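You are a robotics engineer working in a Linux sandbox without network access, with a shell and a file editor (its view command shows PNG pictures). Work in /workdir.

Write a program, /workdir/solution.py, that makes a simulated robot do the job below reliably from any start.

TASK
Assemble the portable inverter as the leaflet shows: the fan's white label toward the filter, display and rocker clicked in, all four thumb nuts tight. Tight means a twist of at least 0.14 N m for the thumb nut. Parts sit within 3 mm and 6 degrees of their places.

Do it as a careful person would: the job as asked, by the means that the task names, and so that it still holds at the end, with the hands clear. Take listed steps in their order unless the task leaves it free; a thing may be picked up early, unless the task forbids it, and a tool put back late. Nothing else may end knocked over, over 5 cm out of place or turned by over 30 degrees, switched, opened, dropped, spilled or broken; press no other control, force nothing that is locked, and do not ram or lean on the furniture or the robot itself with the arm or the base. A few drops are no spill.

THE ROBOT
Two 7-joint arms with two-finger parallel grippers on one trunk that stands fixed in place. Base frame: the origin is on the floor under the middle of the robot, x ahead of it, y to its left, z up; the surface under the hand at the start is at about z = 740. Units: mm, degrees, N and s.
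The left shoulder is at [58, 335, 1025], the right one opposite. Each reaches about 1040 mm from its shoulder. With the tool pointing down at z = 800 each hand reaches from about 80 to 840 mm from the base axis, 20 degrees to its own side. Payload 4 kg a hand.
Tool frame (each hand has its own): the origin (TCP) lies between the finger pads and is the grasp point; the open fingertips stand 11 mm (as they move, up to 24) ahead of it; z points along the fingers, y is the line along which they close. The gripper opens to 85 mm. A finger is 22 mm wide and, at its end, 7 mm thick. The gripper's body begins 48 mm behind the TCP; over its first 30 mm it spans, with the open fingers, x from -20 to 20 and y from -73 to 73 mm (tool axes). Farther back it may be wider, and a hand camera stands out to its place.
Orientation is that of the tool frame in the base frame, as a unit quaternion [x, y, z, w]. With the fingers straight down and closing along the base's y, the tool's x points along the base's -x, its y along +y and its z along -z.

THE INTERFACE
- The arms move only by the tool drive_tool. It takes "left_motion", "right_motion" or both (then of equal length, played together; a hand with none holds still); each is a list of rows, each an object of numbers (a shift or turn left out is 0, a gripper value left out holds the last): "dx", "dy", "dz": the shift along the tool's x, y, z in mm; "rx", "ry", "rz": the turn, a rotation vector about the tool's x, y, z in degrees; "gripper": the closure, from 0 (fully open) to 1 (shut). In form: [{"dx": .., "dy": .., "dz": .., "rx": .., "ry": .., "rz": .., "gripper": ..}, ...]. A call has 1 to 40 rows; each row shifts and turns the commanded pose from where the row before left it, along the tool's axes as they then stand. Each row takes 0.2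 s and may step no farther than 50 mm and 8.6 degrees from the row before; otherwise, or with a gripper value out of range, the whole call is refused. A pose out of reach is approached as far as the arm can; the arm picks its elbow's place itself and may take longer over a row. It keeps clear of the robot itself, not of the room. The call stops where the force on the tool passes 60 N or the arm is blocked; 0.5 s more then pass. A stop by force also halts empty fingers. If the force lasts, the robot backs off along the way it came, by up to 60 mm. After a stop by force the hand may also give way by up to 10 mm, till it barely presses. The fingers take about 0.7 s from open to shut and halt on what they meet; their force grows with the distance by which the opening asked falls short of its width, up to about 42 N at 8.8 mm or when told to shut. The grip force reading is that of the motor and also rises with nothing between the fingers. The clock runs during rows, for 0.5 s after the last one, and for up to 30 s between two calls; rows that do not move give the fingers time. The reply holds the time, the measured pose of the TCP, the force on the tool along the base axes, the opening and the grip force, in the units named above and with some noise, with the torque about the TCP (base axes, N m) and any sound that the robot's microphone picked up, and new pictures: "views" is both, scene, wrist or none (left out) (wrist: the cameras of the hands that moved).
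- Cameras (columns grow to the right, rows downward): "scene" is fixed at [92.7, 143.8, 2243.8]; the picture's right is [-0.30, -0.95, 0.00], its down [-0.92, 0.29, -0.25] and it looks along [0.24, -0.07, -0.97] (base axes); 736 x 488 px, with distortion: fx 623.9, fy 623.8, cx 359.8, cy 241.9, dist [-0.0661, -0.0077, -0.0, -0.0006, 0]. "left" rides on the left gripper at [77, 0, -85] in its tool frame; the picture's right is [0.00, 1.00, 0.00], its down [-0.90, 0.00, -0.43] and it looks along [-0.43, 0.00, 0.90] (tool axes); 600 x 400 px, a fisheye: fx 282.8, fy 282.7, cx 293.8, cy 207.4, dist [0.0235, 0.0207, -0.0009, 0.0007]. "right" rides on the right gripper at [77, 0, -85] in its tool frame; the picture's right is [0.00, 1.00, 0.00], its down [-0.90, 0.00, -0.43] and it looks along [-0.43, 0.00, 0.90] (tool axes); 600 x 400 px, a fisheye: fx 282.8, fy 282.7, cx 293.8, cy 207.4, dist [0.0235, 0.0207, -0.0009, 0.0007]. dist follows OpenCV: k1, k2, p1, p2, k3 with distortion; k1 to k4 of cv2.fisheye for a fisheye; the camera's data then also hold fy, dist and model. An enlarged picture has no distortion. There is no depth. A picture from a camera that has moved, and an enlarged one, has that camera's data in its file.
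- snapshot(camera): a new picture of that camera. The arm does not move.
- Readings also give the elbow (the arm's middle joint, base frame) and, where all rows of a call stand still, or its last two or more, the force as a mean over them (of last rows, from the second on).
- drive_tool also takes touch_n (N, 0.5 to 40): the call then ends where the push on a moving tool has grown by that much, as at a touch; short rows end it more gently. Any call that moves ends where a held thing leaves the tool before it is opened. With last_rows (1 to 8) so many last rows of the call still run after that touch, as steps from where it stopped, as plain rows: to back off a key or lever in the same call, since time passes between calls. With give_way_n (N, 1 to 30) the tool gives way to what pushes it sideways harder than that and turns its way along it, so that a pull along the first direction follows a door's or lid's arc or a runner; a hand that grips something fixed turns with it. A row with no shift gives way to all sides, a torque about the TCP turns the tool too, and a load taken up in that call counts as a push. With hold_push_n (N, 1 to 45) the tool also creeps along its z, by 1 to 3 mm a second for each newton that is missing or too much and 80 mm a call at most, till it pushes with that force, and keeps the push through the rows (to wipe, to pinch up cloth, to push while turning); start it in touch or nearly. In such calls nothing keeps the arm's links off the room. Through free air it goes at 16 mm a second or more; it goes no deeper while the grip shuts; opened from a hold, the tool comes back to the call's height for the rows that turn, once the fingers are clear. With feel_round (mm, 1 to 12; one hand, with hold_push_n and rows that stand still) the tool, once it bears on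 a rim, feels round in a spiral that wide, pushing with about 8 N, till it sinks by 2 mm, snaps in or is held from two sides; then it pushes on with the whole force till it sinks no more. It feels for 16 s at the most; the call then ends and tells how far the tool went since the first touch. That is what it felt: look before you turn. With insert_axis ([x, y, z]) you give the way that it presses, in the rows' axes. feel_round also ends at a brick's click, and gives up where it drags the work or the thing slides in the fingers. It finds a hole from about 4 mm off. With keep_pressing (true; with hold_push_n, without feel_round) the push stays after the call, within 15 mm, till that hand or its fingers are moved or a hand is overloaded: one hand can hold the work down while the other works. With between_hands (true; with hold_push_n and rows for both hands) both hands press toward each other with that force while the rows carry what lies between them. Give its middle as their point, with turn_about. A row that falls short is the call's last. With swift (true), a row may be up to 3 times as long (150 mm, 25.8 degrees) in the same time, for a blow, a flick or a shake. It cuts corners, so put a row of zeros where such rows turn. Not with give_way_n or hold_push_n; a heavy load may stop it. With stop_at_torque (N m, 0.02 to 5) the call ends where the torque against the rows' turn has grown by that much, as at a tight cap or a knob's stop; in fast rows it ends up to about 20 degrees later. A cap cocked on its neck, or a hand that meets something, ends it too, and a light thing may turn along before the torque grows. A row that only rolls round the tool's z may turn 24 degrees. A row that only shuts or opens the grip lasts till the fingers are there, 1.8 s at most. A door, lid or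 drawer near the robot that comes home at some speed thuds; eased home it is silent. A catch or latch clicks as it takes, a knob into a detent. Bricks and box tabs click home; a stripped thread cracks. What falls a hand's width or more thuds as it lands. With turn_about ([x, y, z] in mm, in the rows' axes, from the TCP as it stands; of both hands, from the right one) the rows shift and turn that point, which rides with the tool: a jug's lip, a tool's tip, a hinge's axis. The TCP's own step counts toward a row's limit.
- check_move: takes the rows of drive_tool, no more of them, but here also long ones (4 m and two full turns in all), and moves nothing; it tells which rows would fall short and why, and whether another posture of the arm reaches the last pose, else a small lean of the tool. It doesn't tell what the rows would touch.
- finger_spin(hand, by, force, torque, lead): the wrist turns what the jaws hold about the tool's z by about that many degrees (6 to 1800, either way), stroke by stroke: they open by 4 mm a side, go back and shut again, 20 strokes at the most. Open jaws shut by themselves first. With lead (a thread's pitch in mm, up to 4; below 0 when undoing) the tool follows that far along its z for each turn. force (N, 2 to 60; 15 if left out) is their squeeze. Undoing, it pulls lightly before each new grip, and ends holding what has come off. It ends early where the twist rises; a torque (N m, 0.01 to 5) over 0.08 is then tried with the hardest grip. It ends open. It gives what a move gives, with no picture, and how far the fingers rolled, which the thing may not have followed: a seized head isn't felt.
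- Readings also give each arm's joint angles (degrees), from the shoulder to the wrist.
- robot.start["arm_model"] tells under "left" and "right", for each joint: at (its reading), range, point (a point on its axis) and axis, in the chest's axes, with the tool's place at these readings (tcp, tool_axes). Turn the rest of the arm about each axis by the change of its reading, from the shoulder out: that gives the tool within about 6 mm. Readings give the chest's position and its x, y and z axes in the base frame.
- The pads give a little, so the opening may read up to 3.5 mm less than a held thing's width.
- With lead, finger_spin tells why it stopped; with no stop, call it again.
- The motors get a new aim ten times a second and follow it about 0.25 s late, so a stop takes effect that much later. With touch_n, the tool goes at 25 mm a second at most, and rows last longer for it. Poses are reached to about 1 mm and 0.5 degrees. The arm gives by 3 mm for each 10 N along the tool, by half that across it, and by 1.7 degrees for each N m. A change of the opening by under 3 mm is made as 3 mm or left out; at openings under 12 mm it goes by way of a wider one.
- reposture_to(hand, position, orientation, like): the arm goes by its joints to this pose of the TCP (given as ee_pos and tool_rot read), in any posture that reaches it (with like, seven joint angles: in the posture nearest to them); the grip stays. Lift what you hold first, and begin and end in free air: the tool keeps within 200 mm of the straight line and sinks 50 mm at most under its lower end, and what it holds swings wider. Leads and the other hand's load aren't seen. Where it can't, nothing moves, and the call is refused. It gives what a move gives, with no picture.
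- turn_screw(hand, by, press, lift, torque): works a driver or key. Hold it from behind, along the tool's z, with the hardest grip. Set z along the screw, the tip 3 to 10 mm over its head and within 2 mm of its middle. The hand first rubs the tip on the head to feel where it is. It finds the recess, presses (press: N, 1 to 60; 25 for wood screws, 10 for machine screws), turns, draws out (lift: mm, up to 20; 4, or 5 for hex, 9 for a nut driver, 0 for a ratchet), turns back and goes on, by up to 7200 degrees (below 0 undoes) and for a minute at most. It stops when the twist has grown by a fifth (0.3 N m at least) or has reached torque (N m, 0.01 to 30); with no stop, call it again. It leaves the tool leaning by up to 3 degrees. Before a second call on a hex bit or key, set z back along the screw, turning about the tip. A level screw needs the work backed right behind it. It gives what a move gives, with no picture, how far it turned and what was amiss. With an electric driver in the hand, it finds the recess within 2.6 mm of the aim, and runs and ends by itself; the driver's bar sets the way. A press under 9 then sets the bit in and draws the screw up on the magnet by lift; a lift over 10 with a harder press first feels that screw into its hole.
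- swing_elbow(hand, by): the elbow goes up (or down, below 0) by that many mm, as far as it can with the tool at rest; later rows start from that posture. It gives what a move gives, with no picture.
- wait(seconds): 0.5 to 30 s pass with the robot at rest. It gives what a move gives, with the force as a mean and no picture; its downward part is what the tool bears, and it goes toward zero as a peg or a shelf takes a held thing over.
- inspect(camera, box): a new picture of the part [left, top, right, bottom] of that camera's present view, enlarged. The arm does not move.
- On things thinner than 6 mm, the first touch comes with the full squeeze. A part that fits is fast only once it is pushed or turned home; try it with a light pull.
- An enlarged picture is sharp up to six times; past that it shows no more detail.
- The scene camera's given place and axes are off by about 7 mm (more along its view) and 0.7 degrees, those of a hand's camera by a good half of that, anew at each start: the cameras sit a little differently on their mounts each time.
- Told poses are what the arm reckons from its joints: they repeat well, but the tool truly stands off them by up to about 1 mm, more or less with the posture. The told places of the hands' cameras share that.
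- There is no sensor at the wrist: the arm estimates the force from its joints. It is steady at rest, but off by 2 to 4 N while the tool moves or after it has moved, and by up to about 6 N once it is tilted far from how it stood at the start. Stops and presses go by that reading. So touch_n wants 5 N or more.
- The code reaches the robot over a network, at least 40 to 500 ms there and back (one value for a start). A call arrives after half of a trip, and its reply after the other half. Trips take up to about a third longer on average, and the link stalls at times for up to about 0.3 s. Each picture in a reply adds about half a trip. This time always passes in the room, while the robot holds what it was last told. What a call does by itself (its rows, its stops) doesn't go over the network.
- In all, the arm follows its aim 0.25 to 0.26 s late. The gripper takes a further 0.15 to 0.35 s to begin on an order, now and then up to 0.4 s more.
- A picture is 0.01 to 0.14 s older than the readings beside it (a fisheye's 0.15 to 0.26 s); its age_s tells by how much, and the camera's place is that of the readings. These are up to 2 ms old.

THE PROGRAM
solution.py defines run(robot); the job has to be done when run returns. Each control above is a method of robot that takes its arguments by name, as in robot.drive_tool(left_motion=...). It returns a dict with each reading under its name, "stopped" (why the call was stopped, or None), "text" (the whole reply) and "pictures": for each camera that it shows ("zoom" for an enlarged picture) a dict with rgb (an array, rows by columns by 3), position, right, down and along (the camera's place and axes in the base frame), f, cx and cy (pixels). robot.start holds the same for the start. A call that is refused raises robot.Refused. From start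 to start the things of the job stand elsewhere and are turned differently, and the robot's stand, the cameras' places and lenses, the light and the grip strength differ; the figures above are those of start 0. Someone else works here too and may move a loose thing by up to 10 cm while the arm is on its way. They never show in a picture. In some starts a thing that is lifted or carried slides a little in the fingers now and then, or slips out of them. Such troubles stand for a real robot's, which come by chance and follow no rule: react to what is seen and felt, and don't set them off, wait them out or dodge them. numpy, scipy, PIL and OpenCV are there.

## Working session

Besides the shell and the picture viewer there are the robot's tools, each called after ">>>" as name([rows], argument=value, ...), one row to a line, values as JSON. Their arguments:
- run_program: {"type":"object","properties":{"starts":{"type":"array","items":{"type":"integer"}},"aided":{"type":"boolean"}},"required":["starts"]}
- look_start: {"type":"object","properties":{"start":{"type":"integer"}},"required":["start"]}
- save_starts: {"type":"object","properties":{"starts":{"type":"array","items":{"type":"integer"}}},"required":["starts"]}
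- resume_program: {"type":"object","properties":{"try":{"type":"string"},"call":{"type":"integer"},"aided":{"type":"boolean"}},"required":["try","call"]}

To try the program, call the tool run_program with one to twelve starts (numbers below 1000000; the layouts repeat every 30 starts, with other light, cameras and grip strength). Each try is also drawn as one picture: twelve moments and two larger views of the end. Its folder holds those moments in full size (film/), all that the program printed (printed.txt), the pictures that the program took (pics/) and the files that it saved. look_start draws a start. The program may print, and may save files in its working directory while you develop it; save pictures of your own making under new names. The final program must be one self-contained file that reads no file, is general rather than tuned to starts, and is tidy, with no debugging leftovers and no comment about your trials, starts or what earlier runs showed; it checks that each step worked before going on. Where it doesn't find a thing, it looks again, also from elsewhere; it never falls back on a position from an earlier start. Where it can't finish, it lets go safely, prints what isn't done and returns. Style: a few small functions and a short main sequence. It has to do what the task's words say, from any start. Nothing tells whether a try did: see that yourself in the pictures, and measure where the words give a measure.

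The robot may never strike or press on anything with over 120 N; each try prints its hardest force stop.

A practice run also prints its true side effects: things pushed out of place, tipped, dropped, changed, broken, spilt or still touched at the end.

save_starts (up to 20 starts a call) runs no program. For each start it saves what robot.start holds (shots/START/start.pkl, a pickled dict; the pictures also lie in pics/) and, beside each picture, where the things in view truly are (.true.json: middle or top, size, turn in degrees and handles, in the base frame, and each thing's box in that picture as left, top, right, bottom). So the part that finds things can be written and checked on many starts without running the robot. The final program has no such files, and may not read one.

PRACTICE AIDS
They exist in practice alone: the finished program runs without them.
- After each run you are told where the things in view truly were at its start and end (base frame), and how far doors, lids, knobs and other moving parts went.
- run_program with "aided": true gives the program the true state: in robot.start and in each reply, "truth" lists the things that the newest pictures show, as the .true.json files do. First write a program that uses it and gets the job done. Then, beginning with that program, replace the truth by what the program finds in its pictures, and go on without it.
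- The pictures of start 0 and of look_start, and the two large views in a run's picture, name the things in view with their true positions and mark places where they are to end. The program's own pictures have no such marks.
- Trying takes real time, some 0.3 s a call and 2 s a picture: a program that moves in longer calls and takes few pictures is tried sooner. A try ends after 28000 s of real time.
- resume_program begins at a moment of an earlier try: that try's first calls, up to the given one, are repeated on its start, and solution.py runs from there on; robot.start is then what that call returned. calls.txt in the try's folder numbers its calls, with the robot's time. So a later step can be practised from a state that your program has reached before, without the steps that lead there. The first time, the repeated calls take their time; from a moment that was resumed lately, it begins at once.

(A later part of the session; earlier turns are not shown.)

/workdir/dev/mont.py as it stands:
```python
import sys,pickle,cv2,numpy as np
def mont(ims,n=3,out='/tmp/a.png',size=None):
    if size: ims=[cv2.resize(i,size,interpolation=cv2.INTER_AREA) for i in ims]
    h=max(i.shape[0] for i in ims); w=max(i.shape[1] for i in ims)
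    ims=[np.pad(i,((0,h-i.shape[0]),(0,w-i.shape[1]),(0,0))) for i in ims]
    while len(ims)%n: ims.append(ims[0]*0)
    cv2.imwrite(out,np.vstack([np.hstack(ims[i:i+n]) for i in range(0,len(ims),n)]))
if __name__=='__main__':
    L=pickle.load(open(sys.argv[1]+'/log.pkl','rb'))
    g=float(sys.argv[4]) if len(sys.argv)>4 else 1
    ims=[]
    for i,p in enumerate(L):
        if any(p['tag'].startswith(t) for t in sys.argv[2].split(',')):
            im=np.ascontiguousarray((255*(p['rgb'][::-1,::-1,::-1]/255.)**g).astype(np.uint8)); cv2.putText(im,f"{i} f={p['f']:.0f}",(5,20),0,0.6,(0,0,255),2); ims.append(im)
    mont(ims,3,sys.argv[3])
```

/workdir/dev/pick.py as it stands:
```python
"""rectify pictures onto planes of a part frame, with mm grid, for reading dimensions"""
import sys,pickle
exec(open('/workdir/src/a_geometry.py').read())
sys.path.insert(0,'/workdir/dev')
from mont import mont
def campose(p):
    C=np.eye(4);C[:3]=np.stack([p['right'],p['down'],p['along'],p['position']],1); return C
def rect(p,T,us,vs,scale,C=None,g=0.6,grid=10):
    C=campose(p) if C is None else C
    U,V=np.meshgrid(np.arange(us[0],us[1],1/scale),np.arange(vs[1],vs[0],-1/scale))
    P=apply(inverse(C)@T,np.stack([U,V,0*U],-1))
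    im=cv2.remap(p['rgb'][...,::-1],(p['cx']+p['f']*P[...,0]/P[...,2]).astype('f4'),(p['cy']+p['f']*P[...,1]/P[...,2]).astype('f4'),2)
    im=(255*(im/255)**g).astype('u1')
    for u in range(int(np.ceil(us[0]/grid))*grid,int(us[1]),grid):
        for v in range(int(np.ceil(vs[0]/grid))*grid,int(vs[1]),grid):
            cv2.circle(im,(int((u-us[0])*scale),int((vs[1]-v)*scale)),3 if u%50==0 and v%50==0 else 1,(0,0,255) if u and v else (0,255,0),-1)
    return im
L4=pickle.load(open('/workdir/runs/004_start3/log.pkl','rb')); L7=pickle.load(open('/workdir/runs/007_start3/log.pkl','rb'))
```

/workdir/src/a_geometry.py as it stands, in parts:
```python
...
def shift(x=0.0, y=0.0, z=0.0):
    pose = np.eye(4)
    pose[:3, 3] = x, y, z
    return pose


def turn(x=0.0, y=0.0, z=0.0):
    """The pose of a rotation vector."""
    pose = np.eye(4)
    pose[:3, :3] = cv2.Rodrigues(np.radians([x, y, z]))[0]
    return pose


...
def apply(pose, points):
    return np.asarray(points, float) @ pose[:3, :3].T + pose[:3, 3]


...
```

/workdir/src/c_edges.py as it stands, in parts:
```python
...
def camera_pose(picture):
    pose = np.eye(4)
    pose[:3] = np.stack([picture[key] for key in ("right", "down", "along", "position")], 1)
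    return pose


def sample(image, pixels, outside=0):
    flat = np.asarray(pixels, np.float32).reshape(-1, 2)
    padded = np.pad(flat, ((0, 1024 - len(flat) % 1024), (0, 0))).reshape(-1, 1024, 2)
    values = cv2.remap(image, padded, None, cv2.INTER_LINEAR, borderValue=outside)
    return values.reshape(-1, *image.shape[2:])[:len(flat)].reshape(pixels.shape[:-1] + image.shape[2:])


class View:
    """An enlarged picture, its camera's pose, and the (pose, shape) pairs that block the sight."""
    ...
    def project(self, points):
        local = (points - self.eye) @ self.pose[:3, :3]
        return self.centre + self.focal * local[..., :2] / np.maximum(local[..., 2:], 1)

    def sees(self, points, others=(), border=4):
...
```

View /workdir/start0/pics/000_scene.png

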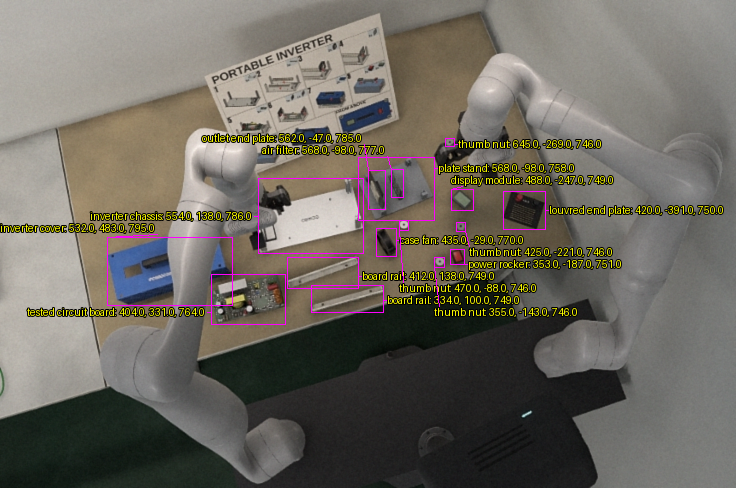

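```bash
cd /workdir && cat dev/ba.py dev/m_chassis.py dev/m_finger.py dev/m_parts.py; cat shots/3/pics/000_scene.true.json | head -c 3000; ls runs/006_start6 runs/006_start6/pics
```

```text
exec(open('/workdir/dev/pick.py').read()); exec(open('/workdir/src/c_edges.py').read())
import types,os
np.set_printoptions(precision=2,suppress=True,linewidth=200)
def P6(x): return shift(*x[:3])@turn(*x[3:])
def V6(T): return np.r_[T[:3,3],rotation_of(T)]
def rough_hand(o=85):
    s=Shape()
    for g in(1,-1):
        s.solid((-11,11),(g*o/2,g*(o/2+14)),(-30,11)); s.solid((-20,20),(g*(o/2-15),g*(o/2+32)),(-80,-25))
    return s
def overlay(view,items,g=0.6,up=1,others=()):
    im=np.ascontiguousarray((255*(view.rgb[...,::-1]/255)**g).astype('u1'))
    if up>1: im=cv2.resize(im,None,fx=up,fy=up,interpolation=cv2.INTER_CUBIC)
    for k,(shape,pose) in enumerate(items):
        P,W=marks_from(view,shape,pose); s=visible_marks(view,shape,pose,others)
        a=view.project(P[s]); t=unit(view.project(P[s]+0.1*W[s])-a)
        for u,v in zip((a+.5)*up-.5,t): cv2.line(im,tuple(((u-2.5*v)*16).astype(int)),tuple(((u+2.5*v)*16).astype(int)),[(0,0,255),(0,255,0),(255,0,255),(0,255,255)][k%4],1,cv2.LINE_AA,4)
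    return im[::-1,::-1]
def bundle(pics,build,dims,pose,mount,free_mount=False,pose_prior=(10,10,.01,.01,.01,10),fixed=(),spreads=(6,5,4,3,2,2,1.5,1,1,1),span=(5,5,5,1,1,2),arm_prior=(.5,.5,.5,.06,.06,.06),others=(),dim_prior=2.0,quiet=False):
    dims=dict(dims); d0=dict(dims); keys=[k for k in dims if k not in fixed]; mount={h:m.copy() for h,m in mount.items()}
    groups={}; 
    for p in pics: p['g']=groups.setdefault(tuple(np.round(p['tool'].ravel(),2)),len(groups))
    arm=np.zeros((len(groups),6)); dp=np.zeros(6)
    B=lambda d:build(types.SimpleNamespace(**d))
    def cam(p,a,m): return p['tool']@P6(a)@inverse(p['tool'])@campose(p)@P6(m)
    def part(dp): return shift(*dp[:3])@pose@turn(*dp[3:])
    views=[View(p,campose(p),[(p['tool'],rough_hand())] if not p.get('self') else []) for p in pics]
    def setcam(v,C): v.pose=C; v.eye=C[:3,3]
    shape=B(dims); init={}
    if span is not None:
      for g in range(len(groups)):
        vs=[v for v,p in zip(views,pics) if p['g']==g]
        for v,p in zip(views,pics): setcam(v,cam(p,arm[p['g']],mount[p['hand']]))
        init[g]=fit(vs,shape,pose,span,others).pose
    n=len(keys)+18+arm.size; o=len(keys)
    for it,sp in enumerate(spreads):
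        shape=B(dims); var=[B({**dims,k:dims[k]+1e-5}) for k in keys]
        Js,rs,cs=[],[],[]
        for p,v in zip(pics,views):
            a,m=arm[p['g']],mount[p['hand']]; C=cam(p,a,m); setcam(v,C); T=part(dp)
            T0=init[p['g']] if it==0 and init else T
            s=visible_marks(v,shape,T0,others); P0,W=marks_from(v,shape,T0); P=marks_from(v,shape,T)[0][s]
            sl,g=scan_across(v,P0[s],W[s],int(2*sp)+2); off,cl=nearest_edges(sl,sp); off=off+((P0[s]-P)*g).sum(1)
            J=np.zeros((len(P),n))
            for i,sv in enumerate(var):
                if len(sv.marks)==len(shape.marks): J[:,i]=((marks_from(v,sv,T)[0][s]-P)*g).sum(1)/1e-5
            for i,e in enumerate(np.eye(6)*1e-3):
                J[:,o+i]=((apply(part(dp+e)@inverse(T),P)-P)*g).sum(1)/1e-3
                if free_mount: J[:,o+6+6*(p['hand']=='right')+i]=((apply(C@inverse(cam(p,a,m+e)),P)-P)*g).sum(1)/1e-3
                J[:,o+18+6*p['g']+i]=((apply(C@inverse(cam(p,a+e,m)),P)-P)*g).sum(1)/1e-3
            Js.append(J);rs.append(off);cs.append(cl)
        J,r,c=np.vstack(Js),np.hstack(rs),np.hstack(cs)
        pw=1/np.r_[[dim_prior]*o,pose_prior,[50]*12,np.tile(arm_prior,len(arm))]**2
        x0=np.r_[[dims[k]-d0[k] for k in keys],dp,np.zeros(12),arm.ravel()]
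        x=np.zeros(n)
        for k in range(5):
            w=c**2/(1+((r-J@x)/(0.7*sp))**2)**2 if k or it or not init else c**2
            H=(J.T*w)@J+np.diag(pw); x=np.linalg.solve(H,(J.T*w)@r-pw*x0)
        for i,k in enumerate(keys): dims[k]+=x[i]
        dp+=x[o:o+6]; mount['left']+=x[o+6:o+12]; mount['right']+=x[o+12:o+18]; arm+=x[o+18:].reshape(-1,6)
    sd=np.sqrt(np.diag(np.linalg.inv(H)))
    if not quiet:
        print(' '.join(f'{k}={dims[k]:.2f}'+(f'(~{s:.1f})' if s>.15 else '') for k,s in zip(keys,sd)))
        print('pose',part(dp)[:3,3],dp[3:],'support %.2f'%np.mean(c*np.exp(-.5*((r-J@x)/1.2)**2)),'arm rms',arm.std(0))
        if free_mount: print(mount,sd[o+6:o+18])
    shape=B(dims)
    for p,v in zip(pics,views): setcam(v,cam(p,arm[p['g']],mount[p['hand']]))
    return dims,part(dp),mount,views,shape,arm
mount3=pickle.load(open('/workdir/dev/mount3.pkl','rb'))
def R3(p,T,us,vs,scale,**k): return rect(p,T,us,vs,scale,campose(p)@P6(mount3[p['hand']]),**k)
def tagged(t): return [p for p in L4+L7 if p['tag'] in t.split(',')]
exec(open('/workdir/dev/ba.py').read())
def build(d):
    s=Shape(2)
    s.box((-d.L,d.L),(-d.W,d.W),(d.z0,d.z1))
    for a,b in itertools.product((1,-1),(1,-1)):
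        s.box((a*d.px0,a*d.px1),(b*d.py0,b*d.py1),(d.z1,d.pz-2))
        s.frame((a*d.px0,a*d.px1),(b*d.ty0,b*d.ty1),d.pz); s.solid((a*d.px0,a*d.px1),(b*d.ty0,b*d.ty1),(d.z1,d.pz))
        for x0,x1,x2 in((d.r0,d.r1,d.t1),(d.r3,d.r2,d.t2)):
            s.solid((a*x0,a*x1),(b*d.ry,b*d.py0),(d.z1,d.rz-4)); s.solid((a*x0,a*x2),(b*d.ry,b*d.py0),(d.z1,d.rz))
            s.frame((a*x0,a*x2),(b*d.ry,b*d.py0),d.rz)
            for x in(x0,x1): s.line((a*x,b*d.ry,d.z1),(a*x,b*d.ry,d.rz-6))
        s.rod((a*d.sx,b*d.sy,d.pz),(a*d.sx,b*d.sy,d.sz-2),d.sr); s.ring((a*d.sx,b*d.sy,d.sz),d.st)
        x=d.gx+a*d.gd
        s.rod((x,b*d.gy,d.z1),(x,b*d.gy,d.gz-2),d.gr); s.ring((x,b*d.gy,d.gz),d.gt)
    s.frame((d.k0,d.k5),(-d.ky,d.ky),(d.z1,d.kz))
    s.frame((d.k1,d.k2),(-d.ki,d.ki),d.z1); s.frame((d.k3,d.k4),(-d.ki,d.ki),d.z1)
    s.frame((d.u1,d.u2),(-d.ui,d.ui),d.kz); s.frame((d.u3,d.u4),(-d.ui,d.ui),d.kz)
    for xs in((d.k0,d.u1),(d.u2,d.u3),(d.u4,d.k5)): s.solid(xs,(-d.ky,d.ky),(d.z1,d.kz))
    for b in(1,-1): s.solid((d.k0,d.k5),(b*d.ui,b*d.ky),(d.z1,d.kz))
    return s
dims=dict(L=131,W=56,z0=2,z1=5,px0=113,px1=127,py0=45,py1=52.5,ty0=45.7,ty1=52,pz=81,r0=115,r1=118,t1=117.2,r3=125,r2=122,t2=122.8,ry=40,rz=81,sx=120,sy=48.7,sz=92,sr=2.5,st=1.7,gx=-8,gd=60,gy=36.7,gz=12,gr=2.5,gt=1.5,k0=84,k5=117.5,ky=32.8,kz=20,k1=86.5,k2=107.5,k3=110.5,k4=115.5,ki=30.6,u1=85.5,u2=108,u3=109.8,u4=116,ui=31.3)
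pics=[p for p in L7+L4 if p['tag'].startswith('chassis')]
dims,T,mount,views,shape,arm=bundle(pics,build,dims,shift(529,-59,740)@turn(z=-69),{'left':np.zeros(6),'right':np.zeros(6)},True,span=(8,8,8,1,1,2),pose_prior=(5,5,.01,.01,.01,5),fixed=('sz','L','u4','ui'))
pickle.dump(mount,open('/workdir/dev/mount3.pkl','wb'))
mont([overlay(views[i],[(shape,T)],1) for i in (1,4,-8)])
exec(open('/workdir/dev/ba.py').read())
mount=pickle.load(open('/workdir/dev/mount3.pkl','rb'))
def build(d):
    s=Shape(0.5)
    for b in(1,-1):
        Y=lambda y,z:b*(y+d.k*(z+8)/37)
        def ln(p,q): s.line((p[0],Y(p[1],p[2]),p[2]),(q[0],Y(q[1],q[2]),q[2]))
        ln((d.w,d.y1,d.z0),(d.w,d.y1,5)); ln((d.w,d.y2,d.z0),(d.w,d.y2,5)); ln((-d.w,d.y0,d.z0+8),(-d.w,d.y0,5)); ln((d.w,d.y0,d.z0),(d.w,d.y0,5))
        ln((d.w,d.y1,d.z0),(d.w,d.y2,d.z0)); ln((10,d.y0+.5,d.z1),(10,d.y2-.5,d.z1))
    return s
ims=[]
for h in('left','right'):
  pics=[dict(p,self=1) for p in L7 if p['tag']=='finger' and p['hand']==h]
  for pp in ([pics[:2],pics[2:]] if h=='right' else [pics]):
    dims,T,_,views,shape,arm=bundle(pp,build,dict(w=11,y0=42.6,y1=43.8,y2=50,z0=-26.5,z1=9,k=0),pp[0]['tool'],mount,pose_prior=(2,2,.01,.01,.01,.01),arm_prior=[.001]*6,span=None,spreads=(12,10,8,5,4,3,2,1,1),fixed=('w',))
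    print(pp[0]['opening'],V6(inverse(pp[0]['tool'])@T))
  ims+=[overlay(v,[(shape,T)],.5) for v in views]
ims+=[(255*(p['rgb'][::-1,::-1,::-1]/255)**.5).astype('u1') for p in L7 if p['tag']=='fingerw'][2::2]
mont(ims)
exec(open('/workdir/dev/ba.py').read())
S=(1,-1)
def rail(d):
    s=Shape(1)
    s.box((-d.L,d.L),(-d.W,d.W),(0,d.z1)); s.solid((-d.L,d.L),(d.wy,d.W),(0,d.zc)); s.solid((-d.L,d.L),(d.ty,d.W),(0,d.H))
    s.frame((-d.L,d.L),(d.ty,d.W),d.H); s.line((-d.ex,d.wy,d.z1),(d.ex,d.wy,d.z1))
    for a in S:
        s.frame((a*d.hx-d.h,a*d.hx+d.h),(d.hy-d.h,d.hy+d.h),d.z1)
        s.solid((a*d.ex,a*d.L),(-d.W,d.W),(0,d.zc)); s.solid((a*d.tx,a*d.L),(-d.W,d.W),(0,d.H)); s.frame((a*d.tx,a*d.L),(-d.W,d.wy),d.H)
        s.line((a*d.ex,-d.W,d.z1),(a*d.ex,d.wy,d.z1)); s.line((a*d.ex,-d.W,d.z1),(a*d.ex,-d.W,d.zc))
        for b in S: s.line((a*d.L,b*d.W,d.z1),(a*d.L,b*d.W,d.H))
    return s
def board(d):
    s=Shape(1)
    s.box((-d.L,d.L),(-d.W,d.W),(d.z1-1.6,d.z1)); s.box((d.t0,d.t1),(d.u0,d.u1),(d.z1,d.tz)); s.box((d.h0,d.h1),(d.g0,d.g1),(d.hb,d.hz)); s.solid((d.h0,d.h1),(d.g1-3,d.g1),(5,d.hz))
    for x,y,z,r in((d.ax,d.ay,d.az,d.ar),(d.bx,d.by,d.bz,d.br),(d.cx,d.cy,d.bz,d.br)): s.ring((x,y,z),r); s.rod((x,y,5),(x,y,z),r+1)
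    s.box((d.r0,d.r1),(d.s0,d.s1),(5,d.rz)); s.solid((-80,-60),(-3,31),(5,39))
    return s
def cover(d):
    s=Shape(1)
    s.box((-d.L,d.L),(-d.W,d.W),(d.H-2,d.H))
    for b in S:
        s.box((-d.L,d.L),(b*d.wi,b*d.W),(0,d.z0))
        for a in S: s.frame((a*d.sx-d.h,a*d.sx+d.h),(b*d.sy-d.h,b*d.sy+d.h),d.H)
        s.box((b*d.l0,b*d.l1),(-d.lw,d.lw),(d.H,d.hb))
    s.frame((d.d0,d.d1),(-d.dw,d.dw),d.H); s.frame((d.r0,d.r1),(-d.rw,d.rw),d.H)
    s.box((-d.hl,d.hl),(-d.hw,d.hw),(d.hb,d.ht))
    return s
def stand(d):
    s=Shape(1)
    s.box((-d.L,d.L),(-d.W,d.W),(0,d.z1))
    for a in S:
        for b in S:
            s.box((a*d.c-7,a*d.c+7),(b*d.y0,b*d.y1),(d.z1,d.H))
            for e in S: s.box((a*d.c+e*d.r0,a*d.c+e*d.r1),(b*d.ry,b*d.y0),(d.z1,d.H))
    s.box((-d.fx,d.fx),(-d.fy,d.fy),(d.z1,d.fz))
    return s
def filt(d):
    s=Shape(1); s.box((-d.t,d.t),(-d.W,d.W),(0,60))
    for a in S:
        s.frame(a*d.t,(-d.i,d.i),(30-d.i,30+d.i))
        for b in S:
            for e in S: s.line((a*d.t,b*d.g+e*d.gw,5),(a*d.t,b*d.g+e*d.gw,55)); s.line((a*d.t,-25,30+b*d.g+e*d.gw),(a*d.t,25,30+b*d.g+e*d.gw))
    return s
def outlet(d):
    s=Shape(1); s.box((-d.t,d.t),(-d.W,d.W),(0,d.H)); s.box((-d.sx,-d.t),(-d.sw,d.sw),(d.s0,d.s1)); s.box((d.t,d.bx),(-d.bw,d.bw),(d.b0,d.b1))
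    s.ring((-d.sx,0,d.p1),d.pr1,0)
    for b in S: s.ring((-d.sx,b*d.py,d.p0),d.pr,0)
    return s
def louv(d):
    s=Shape(1); s.box((-d.t,d.t),(-d.W,d.W),(0,d.H))
    for i in range(8): s.frame(d.t,(-d.sw,d.sw),(d.s0+i*d.p,d.s0+i*d.p+d.g))
    for b in S: s.rod((d.t+5,b*d.ty,d.tz),(d.tx-1,b*d.ty,d.tz),d.tr); s.ring((d.tx,b*d.ty,d.tz),d.tt,0); s.rod((d.t,b*d.ty,d.tz),(d.t+3,b*d.ty,d.tz),d.br);s.ring((d.t,b*d.ty,d.tz),d.br,0)
    return s
def fan(d):
    s=Shape(1)
    o=[(a*y,d.c+b*z) for a,b,k in((1,1,1),(-1,1,-1),(-1,-1,1),(1,-1,-1)) for y,z in[(d.W,d.e),(d.m1,d.m2),(d.m2,d.m1),(d.e,d.W)][::k]]
    for x in(d.t,-d.t,d.i,-d.i): s.outline([(x,y,z) for y,z in o])
    for a in S:
        s.solid((a*d.i,a*d.t),(-d.W,d.W),(d.c-d.e,d.c+d.e)); s.solid((a*d.i,a*d.t),(-d.e,d.e),(d.c-d.W,d.c+d.W));s.solid((a*d.i,a*d.t),(-d.m2,d.m2),(d.c-d.m1,d.c+d.m1))
    s.solid((-d.t,d.t),(-26,26),(4,56))
    s.ring((d.lx,0,d.c),d.lr,0)
    for a in S:
        for b in S: s.ring((-d.t,a*d.sc,d.c+b*d.sc),d.sr,0)
    return s
def module(d):
    s=Shape(.5); s.box((-d.L,d.L),(-d.W,d.W),(d.z0,d.H)); s.box((-d.bl,d.bl),(-d.bw,d.bw),(d.zb,d.z0)); s.frame((-d.fl,d.fl),(-d.fw,d.fw),d.fz)
    if d.fz>d.H+1: s.box((-d.gl,d.gl),(-d.gw,d.gw),(d.H,d.fz-.7))
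    return s
def nut(d):
    s=Shape(.3); s.ring((0,0,d.H),d.r); s.ring((0,0,d.H),d.h); s.rod((0,0,4),(0,0,d.H-2),d.R); return s
ST=shift(489,-314,740)@turn(z=-79)
def blk(*a):
    s=Shape(); s.solid(*a); return s
occ={'outlet':(ST,blk((-54,-48),(-45,45),(7,83))),'filt':(ST,blk((-2,2),(-30,30),(7,67))),'slot':(ST,blk((-5,5),(-33,33),(7,21))),'louv':(shift(536,-405,740),blk((-45,45),(-38,38),(0,10)))}
jobs={
'rail':(rail,dict(L=88,W=8,z1=7,wy=3,ty=4.4,zc=13,H=18,hx=60.2,h=2.85,hy=-2,ex=84.6,tx=86),shift(376,-56,740)@turn(z=-81),'rail',dict(fixed=('zc',))),
'board':(board,dict(L=84,W=41,z1=4.6,t0=1,t1=45.5,u0=-3.5,u1=11,tz=43,h0=-10,h1=56,g0=-40.5,g1=-19,hb=30,hz=48,ax=-3.5,ay=31,az=40,ar=6.5,bx=64.5,by=18,bz=33,br=5.5,cx=66.5,cy=.5,r0=-77,r1=-53,s0=-14,s1=-5,rz=24),shift(359,150,740)@turn(z=182),'board',dict(spreads=(12,10,8,6,4,3,2,1.5,1,1))),
'cover':(cover,dict(L=131,W=55.7,z0=76.3,H=78.3,wi=53.7,sx=119.4,sy=49.66,h=3.2,l0=36,l1=47,lw=6,hb=98,d0=-100.3,d1=-59.7,dw=13.3,r0=70.3,r1=89.7,rw=13.3,hl=47.5,hw=7.5,ht=109),shift(546,313,740)@turn(z=-99),'cover',{}),
'stand':(stand,dict(L=80,W=56,z1=7,c=54,y0=45.2,y1=53,H=37,r0=2.5,r1=5,ry=40.6,fx=4.7,fy=33,fz=21),ST,'stand',dict(others=[occ[k] for k in('outlet','filt','louv')])),
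'filt':(filt,dict(t=2,W=30,i=26,t2=1.5,g=9,gw=.7),ST@shift(z=7),'stand',dict(others=[occ[k] for k in('outlet','slot')],pose_prior=(3,3,1,.1,2,2))),
'outlet':(outlet,dict(t=1.25,W=44.66,H=75.8,sx=4.3,sw=23,s0=13,s1=57,bx=11.2,bw=18.6,b0=18,b1=54,p1=43,p0=31,py=9.5,pr=2.6,pr1=2.6),ST@shift(-54.5,-.5,7)@turn(0,1,.4),'stand',dict(fixed=('t','H'),others=[occ[k] for k in('filt',)],pose_prior=(3,3,.01,.1,2,2),spreads=(6,4,3,2,1.5,1,1),span=None)),
'louv':(louv,dict(t=1,W=44.5,H=76,sw=27.5,s0=7,p=5.5,g=2.5,ty=22,tz=62,tx=19,tr=6.7,tt=5.6,br=7.5),shift(536,-443,741)@turn(z=-90.8)@turn(y=-84),'louv',dict(pose_prior=(3,3,3,3,3,3))),
'fan':(fan,dict(t=10,i=7,W=30,c=30,e=21,m1=29,m2=27,lx=10.2,lr=10,sc=25,sr=1.8),shift(364,-260,740)@turn(z=-94),'fan',dict(spreads=(12,10,8,6,4,3,2,1.5,1,1))),
'display':(module,dict(L=23,W=16,z0=11,H=18.5,bl=20,bw=13,zb=1,fl=18,fw=11,fz=18.7),shift(333,-199,740)@turn(z=10),'display',dict(spreads=(12,10,8,6,4,3,2,1.5,1,1),span=(2,2,1,0,0,1))),
'rocker':(module,dict(L=12.5,W=16,z0=11,H=18.5,bl=9.3,bw=13,zb=1,fl=7.2,fw=11,gl=7.8,gw=11.7,fz=21.4),shift(354,-519,740)@turn(z=-155),'rocker',dict(spreads=(12,10,8,6,4,3,2,1.5,1,1),span=(2,2,1,0,0,1))),
'nut':(nut,dict(H=13,r=10,h=2.7,R=11),shift(371,-388,740),'nut',dict(span=(2,2,0,0,0,0))),
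}
ims=[]
for k in sys.argv[1:] or jobs:
    b,d,T,tag,kw=jobs[k]; print('==',k); kw.setdefault('span',(3,3,1,0,0,1))
    dims,T,_,views,shape,arm=bundle(tagged(tag),b,d,T,mount3,arm_prior=(.15,.15,.15,.02,.02,.02),**kw)
    if k in('stand','filt','outlet'): print(V6(inverse(ST)@T))
    ims.append(overlay(views[min(2,len(views)-1)],[(shape,T)],others=kw.get('others',())))
mont(ims,4,size=(480,480))
{"time_s": 0.0, "things": [{"name": "inverter chassis", "centre": [529.0, -59.0, 786.0], "size": [262.0, 112.0, 92.0], "yaw": -69.0, "tilt": 0, "foot_top_z": [740.0, 832.0], "box": [358, 183, 465, 259]}, {"name": "board rail", "centre": [376.0, -56.0, 749.0], "size": [176.0, 16.0, 18.0], "yaw": -81.0, "tilt": 0, "foot_top_z": [740.0, 758.0], "box": [324, 299, 415, 317]}, {"name": "board rail", "centre": [291.0, -14.0, 749.0], "size": [176.0, 16.0, 18.0], "yaw": 97.0, "tilt": 0, "foot_top_z": [740.0, 758.0], "box": [281, 332, 380, 357]}, {"name": "tested circuit board", "centre": [359.0, 150.0, 764.0], "size": [82.0, 168.0, 48.0], "yaw": 92.0, "tilt": 0, "foot_top_z": [740.0, 788.0], "box": [222, 241, 288, 334]}, {"name": "case fan", "centre": [364.0, -260.0, 770.0], "size": [60.0, 60.0, 20.0], "yaw": -94.0, "tilt": 90, "foot_top_z": [740.0, 800.0], "box": [462, 321, 489, 361]}, {"name": "air filter", "centre": [489.0, -314.0, 777.0], "size": [4.0, 60.0, 60.0], "yaw": -79.0, "tilt": 0, "foot_top_z": [747.0, 807.0], "box": [518, 262, 527, 301]}, {"name": "louvred end plate", "centre": [536.0, -405.0, 755.0], "size": [20.0, 89.0, 76.0], "yaw": -79.0, "tilt": 84, "foot_top_z": [740.0, 770.0], "box": [546, 247, 593, 303]}, {"name": "outlet end plate", "centre": [479.0, -264.0, 785.0], "size": [16.0, 89.0, 76.0], "yaw": -79.0, "tilt": 1, "foot_top_z": [747.0, 823.0], "box": [486, 249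, 501, 304]}, {"name": "inverter cover", "centre": [546.0, 313.0, 795.0], "size": [262.0, 112.0, 110.0], "yaw": -99.0, "tilt": 0, "foot_top_z": [740.0, 849.0], "box": [123, 105, 270, 196]}, {"name": "thumb nut", "centre": [477.0, -503.0, 746.0], "size": [22.0, 22.0, 13.0], "yaw": -18.0, "tilt": 0, "foot_top_z": [740.0, 753.0], "box": [610, 313, 623, 326]}, {"name": "thumb nut", "centre": [709.0, -304.0, 746.0], "size": [22.0, 22.0, 13.0], "yaw": 176.0, "tilt": 0, "foot_top_z": [740.0, 753.0], "box": [530, 171, 542, 183]}, {"name": "thumb nut", "centre": [277.0, -151.0, 746.0], "size": [22.0, 22.0, 13.0], "yaw": -24.0, "tilt": 0, "foot_top_z": [740.0, 753.0], "box": [396, 367, 409, 380]}, {"name": "thumb nut", "centre": [371.0, -388.0, 746.0], "size": [22.0, 22.0, 13.0], "yaw": 134.0, "tilt": 0, "foot_top_z": [740.0, 753.0], "box": [537, 353, 550, 365]}, {"name": "display module", "centre": [333.0, -199.0, 749.0], "size": [46.0, 32.0, 19.0], "yaw": 10.0, "tilt": 0, "foot_top_z": [740.0, 759.0], "box": [427, 336, 446, 364]}, {"name": "power rocker", "centre": [354.0, -519.0, 751.0], "size": [25.0, 32.0, 22.0], "yaw": -155.0, "tilt": 0, "foot_top_z": [740.0, 761.0], "box": [604, 381, 620, 397]}, {"name": "plate stand", "centre": [489.0, -314.0, 758.0], "size": [160.0, 112.0, 37.0], "yaw": -79.0, "tilt": 0, "foot_top_z": [740.0, 777.0], "box": [473, 251, 561, 320]}]}runs/006_start6:
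calls.txt
film
film.png
log.pkl
pics
printed.txt
solution.py

runs/006_start6/pics:
000_left.json
000_left.png
000_right.json
000_right.png
000_scene.json
000_scene.png
005_zoom.json
005_zoom.png
007_zoom.json
007_zoom.png
010_zoom.json
010_zoom.png
011_zoom.json
011_zoom.png
012_zoom.json
012_zoom.png
016_zoom.json
016_zoom.png
018_zoom.json
018_zoom.png
021_zoom.json
021_zoom.png
022_zoom.json
022_zoom.png
023_zoom.json
023_zoom.png
029_zoom.json
029_zoom.png
```

```bash
cd /workdir && python - <<'E'
import pickle
for r in ('004_start3','007_start3','006_start6'):
    L=pickle.load(open(f'runs/{r}/log.pkl','rb')); print(r,[p['tag'] for p in L])
E
python dev/m_parts.py > /dev/null; cp /tmp/a.png /tmp/b.png; python dev/mont.py runs/006_start6 survey /tmp/a.png; sed -n '/^def run/,$p' runs/006_start6/solution.py
```

```text
004_start3 ['leaf', 'leaf', 'leaf', 'leaf', 'leaf', 'leaf', 'leaf', 'leaf', 'chassis', 'chassis+', 'chassis-', 'chassis', 'chassis+', 'chassis-', 'chassis', 'chassis+', 'chassis-', 'chassis', 'chassis+', 'chassis-', 'rail', 'rail', 'rail', 'rail', 'rail', 'rail', 'board', 'board', 'board', 'cover', 'cover', 'cover', 'stand', 'stand', 'stand', 'louv', 'louv', 'louv', 'fan', 'fan', 'fan', 'display', 'display', 'display', 'nut', 'nut', 'nut', 'rocker', 'rocker', 'rocker']
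007_start3 ['chassis', 'chassis+', 'chassis', 'chassis+', 'chassis', 'chassis+', 'chassis', 'chassis+', 'chassis', 'chassis+', 'chassis', 'chassis+', 'chassis', 'chassis+', 'finger', 'finger', 'fingerw', 'fingerw', 'fingerw', 'fingerw', 'fingerw', 'finger', 'finger', 'display', 'display', 'nut', 'rocker', 'stand', 'stand', 'stand', 'fan', 'chassis', 'chassis+', 'chassis', 'chassis+', 'chassis', 'chassis+', 'chassis', 'chassis+', 'chassis', 'chassis+', 'chassis', 'chassis+', 'chassis', 'chassis+', 'finger', 'finger', 'board', 'board', 'board', 'cover', 'cover']
006_start6 ['survey', 'survey', 'survey', 'finger', 'finger', 'survey', 'survey', 'survey', 'finger', 'finger', 'louv']
def run(robot):
    b=Bot(robot); t0=time.time()
    for h,ys in (('right',(-60,-220,-360)),('left',(110,270,440))):
        sg=1 if h=='left' else -1
        side=np.sign(b.r[h+'_joint angles'][6])*sg
        if h=='right' and b.r['left_ee_pos'][1]<200: go(b,'left',mk([470,260,1080],DOWN))
        for i,y in enumerate(ys):
            az=np.degrees(np.arctan2(y-sg*330,480))
            R=Rz(az+side*16)@DOWN@Ry(10)
            T=mk(np.array([430,y,1220])-R@CAM,R)
            if i==0: rep(b,h,T)
            go(b,h,T); print(b.r[h+'_joint angles'],b.r[h+'_elbow'])
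            zbox(b,h,[140,20,448,340],'survey')
        zbox(b,h,[130,240,240,350],'finger'); zbox(b,h,[350,240,460,350],'finger')
    t=[t for p in LOG for t in p['truth'] if t['name'].startswith('louv')][0]
    P=np.array(t['centre']); az=np.degrees(np.arctan2(P[1]+330,P[0]-60))
    side=-np.sign(b.r['right_joint angles'][6])
    T=look_pose(P,260,az+side*20,-5)
    go(b,'right',T); print(err(b.pose('right'),T))
    for i in range(3): b.move('right',T); print(err(b.pose('right'),T))
    zoom(b,'right',P,85,'louv')
    print(time.time()-t0,time.ctime())
```

View /tmp/b.png

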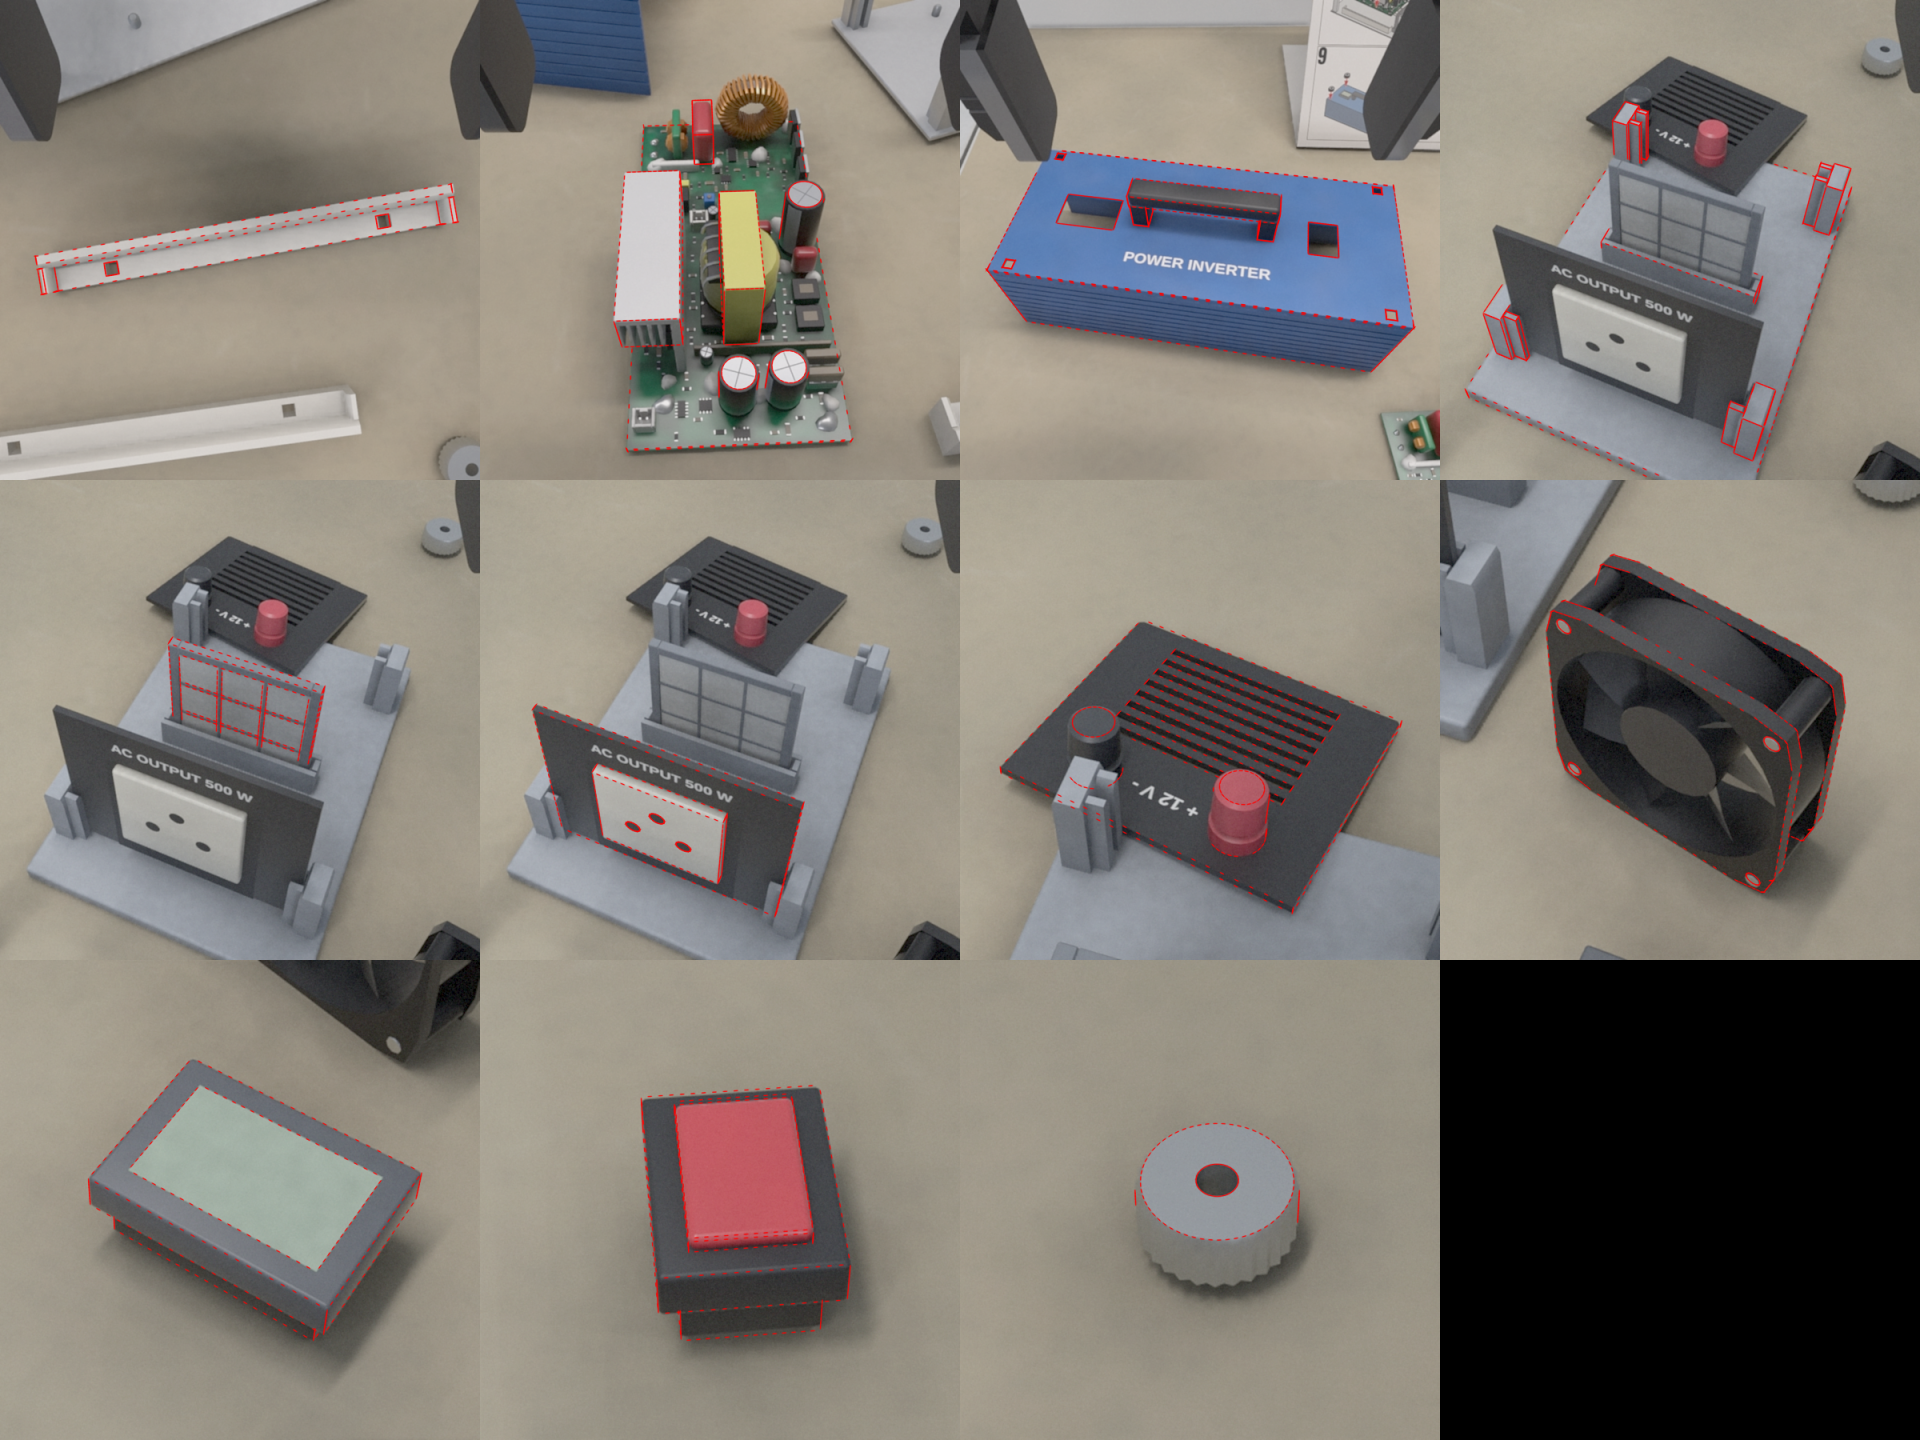

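View /tmp/a.png

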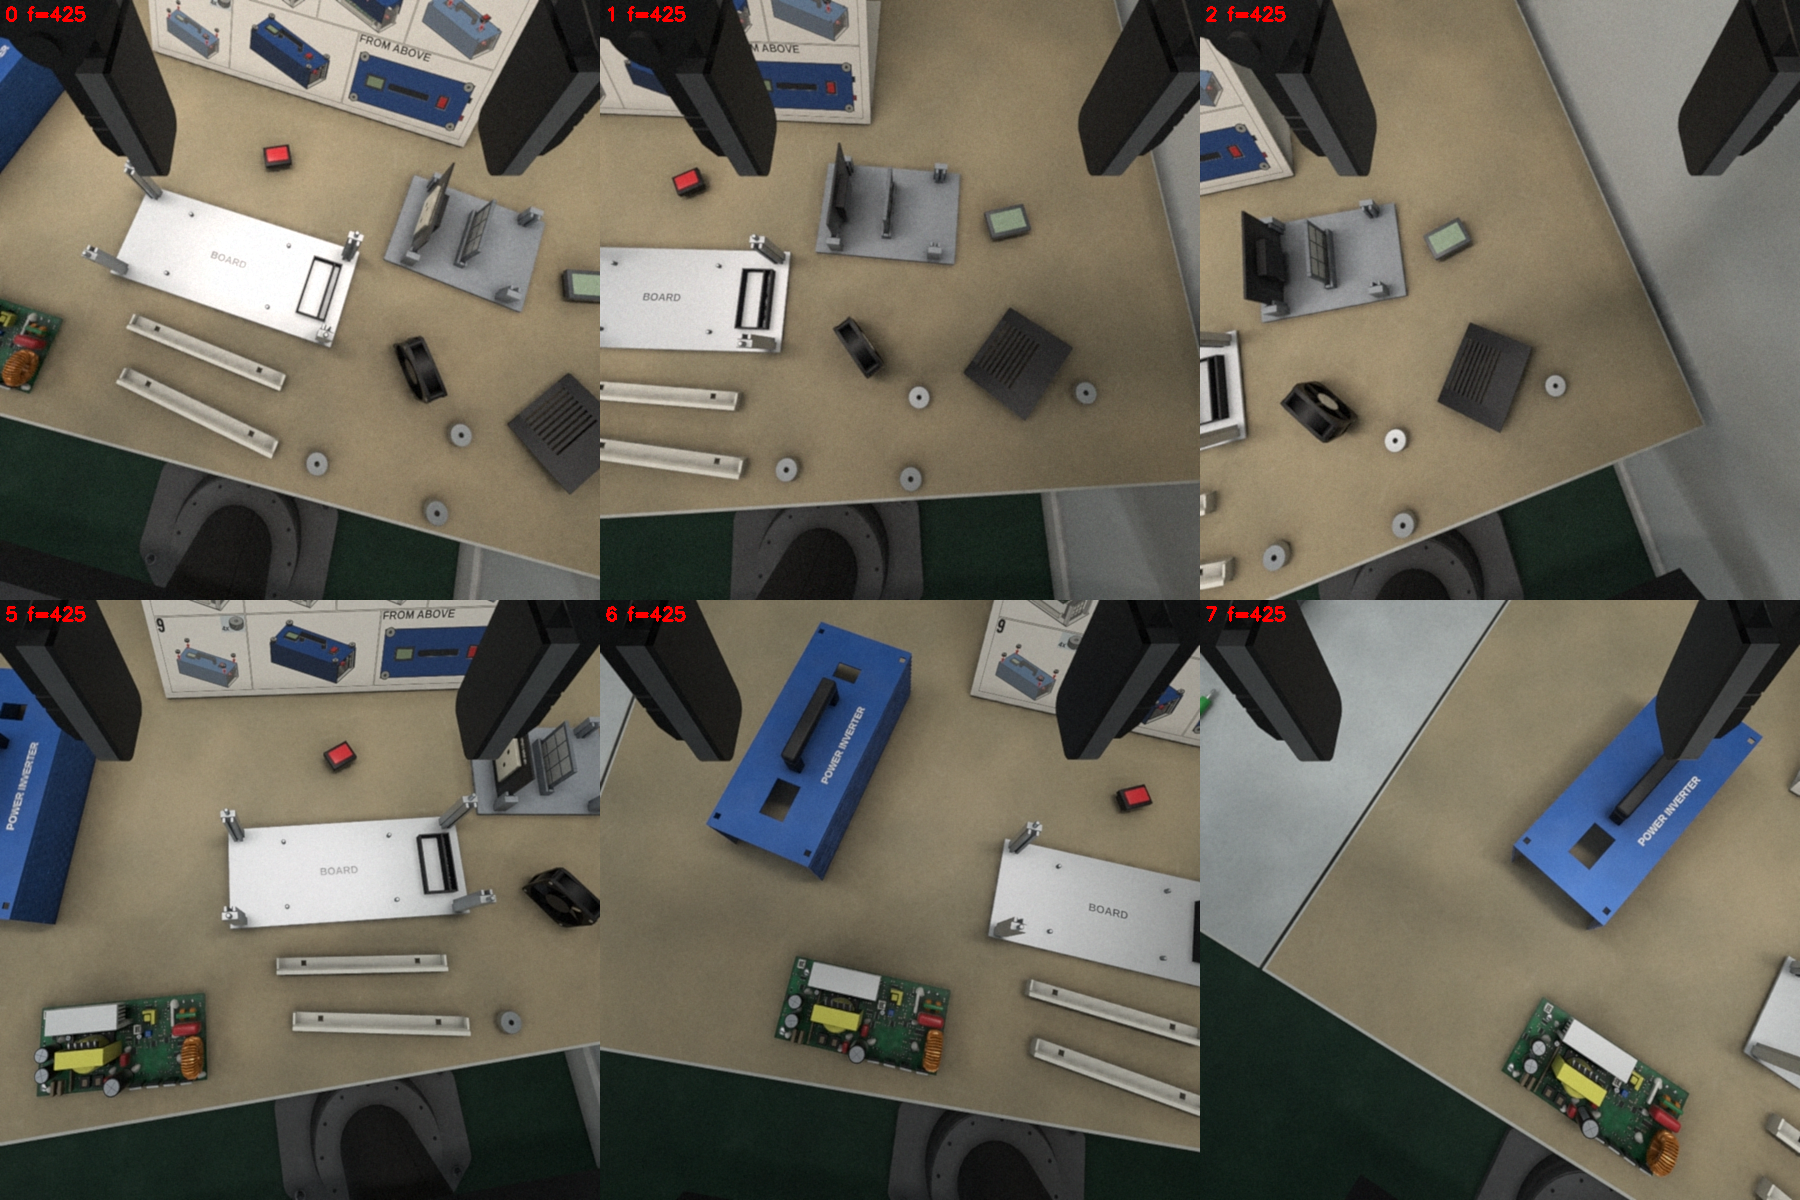

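```bash
cd /workdir && cat > dev/shots.py <<'E'
import pickle,json,numpy as np,cv2
def pinhole(p,f=330,w=760,h=520):
    K=np.array([[p['f'],0,p['cx']],[0,p['fy'],p['cy']],[0,0,1]]); N=np.array([[f,0,w/2],[0,f,h/2+15],[0,0,1]])
    m=cv2.fisheye.initUndistortRectifyMap(K,np.array(p['dist'],float),np.eye(3),N,(w,h),cv2.CV_32FC1)
    return dict(p,rgb=cv2.remap(np.asarray(p['rgb']),*m,cv2.INTER_CUBIC),f=f,cx=w/2,cy=h/2+15)
def start(i): return pickle.load(open(f'/workdir/shots/{i}/start.pkl','rb'))
E
cat > /tmp/c.py <<'E'
import sys; sys.path.insert(0,'dev')
exec(open('src/a_geometry.py').read()); exec(open('src/c_edges.py').read())
from shots import *; from reach import truth; from mont import mont
pts={'inverter chassis':[('chassis',(-40,15,6)),('chassis',(40,-15,6))],'board rail':[('rail',(0,0,10)),('rail',(30,0,10))],'tested circuit board':[('yellow',(3,-22,48)),('sink',(-30,-22,48))],'case fan':[('fan',(0,0,45))],'inverter cover':[('blue',(80,35,77)),('blue',(-110,30,77))],'thumb nut':[('nut',(0,0,13))],'display module':[('mint',(0,0,19))],'power rocker':[('red',(0,0,21))],'plate stand':[('stand',(35,0,7)),('stand',(60,0,7))],'louvred end plate':[('louv',(0,0,5))]}
D={};tabs=[];ims=[]
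for i in range(40):
    s=start(i)
    for h in('left','right'):
        p=pinhole(s['pictures'][h]); v=View(p,camera_pose(p))
        g=np.array([(x,y,740) for x in range(430,720,5) for y in (range(50,450,5) if h=='left' else range(-420,-50,5))],float); g=g[v.sees(g)]
        L=np.log(v.image+6); F=np.stack([L.mean(2),L[...,0]-L[...,2],L[...,1]-(L[...,0]+L[...,2])/2],2)
        c=sample(F,v.project(g)); c=c[(c[:,1]>.1)&(abs(c[:,2])<.15)&(c[:,0]>3.8)]; t=np.median(c,0); tabs.append([*t,*(np.percentile(c,84,0)-np.percentile(c,16,0))/2])
        if i<24 and h=='right': ims.append(p['rgb'][::-1,::-1,::-1])
        for th in json.load(open(f'shots/{i}/pics/000_{h}.true.json'))['things']:
            for n,q in pts.get(th['name'],[]):
                P=apply(shift(*th['centre'][:2],740)@turn(z=th['yaw']),np.array(q)+(6 if n=='nut' else 2)*np.array([(a,b,0) for a in(-1,0,1) for b in(-1,0,1)]))
                u=v.project(P)
                if v.sees(P).all() and u[:,1].max()<340: D.setdefault(n,[]).append(np.r_[np.median(sample(F,u),0)-t,np.median(sample(F,u),0)])
np.set_printoptions(precision=2,suppress=True,linewidth=200)
print('table',np.percentile(tabs,[0,10,50,90,100],axis=0).T)
for n,d in D.items(): print(n,len(d),*np.percentile(d,[5,50,95],axis=0).T)
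mont(ims,6,size=(320,220))
E
python /tmp/c.py
```

```text
table [[4.63 4.73 4.91 5.13 5.22]
 [0.13 0.19 0.28 0.37 0.44]
 [0.01 0.03 0.05 0.07 0.08]
 [0.05 0.07 0.09 0.15 0.2 ]
 [0.01 0.01 0.02 0.02 0.15]
 [0.   0.   0.01 0.01 0.03]]
chassis 144 [0.29 0.4  0.54] [-0.32 -0.29 -0.23] [-0.06 -0.05 -0.04] [5.11 5.32 5.55] [-0.11 -0.01  0.1 ] [-0.02  0.    0.02]
rail 255 [-0.    0.27  0.46] [-0.23 -0.21 -0.15] [-0.04 -0.04 -0.03] [4.88 5.17 5.46] [-0.02  0.08  0.21] [-0.    0.02  0.04]
yellow 40 [-1.44 -0.79 -0.17] [-0.36 -0.25  0.5 ] [-0.03  0.08  0.31] [3.52 4.12 4.88] [-0.12  0.03  0.78] [0.01 0.14 0.35]
sink 40 [-2.   -0.55 -0.1 ] [-0.37 -0.23  0.02] [-0.05 -0.    0.16] [2.94 4.33 4.98] [-0.12  0.08  0.33] [-0.01  0.04  0.23]
fan 72 [-2.24 -1.   -0.56] [-0.29 -0.26 -0.15] [-0.09 -0.06 -0.03] [2.73 3.91 4.35] [-0.1   0.03  0.18] [-0.05 -0.01  0.04]
blue 36 [-0.41 -0.24 -0.08] [-1.28 -1.2  -1.08] [-0.09 -0.07 -0.04] [4.5  4.71 4.86] [-1.06 -0.94 -0.7 ] [-0.05 -0.02  0.01]
nut 215 [-0.32  0.03  0.55] [-0.3  -0.27 -0.13] [-0.05 -0.04 -0.02] [4.59 4.95 5.47] [-0.1   0.01  0.21] [-0.01  0.01  0.05]
stand 132 [-0.74  0.02  0.13] [-0.36 -0.34 -0.25] [-0.06 -0.06 -0.04] [4.08 4.87 5.2 ] [-0.18 -0.06  0.09] [-0.02 -0.    0.03]
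louv 58 [-1.49 -0.9  -0.39] [-0.31 -0.14 -0.04] [-0.08 -0.04 -0.01] [3.43 3.96 4.63] [-0.06  0.11  0.3 ] [-0.03  0.01  0.05]
mint 56 [-0.05  0.11  0.43] [-0.26 -0.24 -0.22] [0.01 0.07 0.09] [4.8  5.02 5.35] [-0.07  0.04  0.17] [0.06 0.12 0.16]
red 49 [-0.55 -0.37 -0.02] [0.25 0.78 0.86] [-0.71 -0.65 -0.31] [4.18 4.52 5.03] [0.5  1.02 1.2 ] [-0.66 -0.6  -0.26]
```

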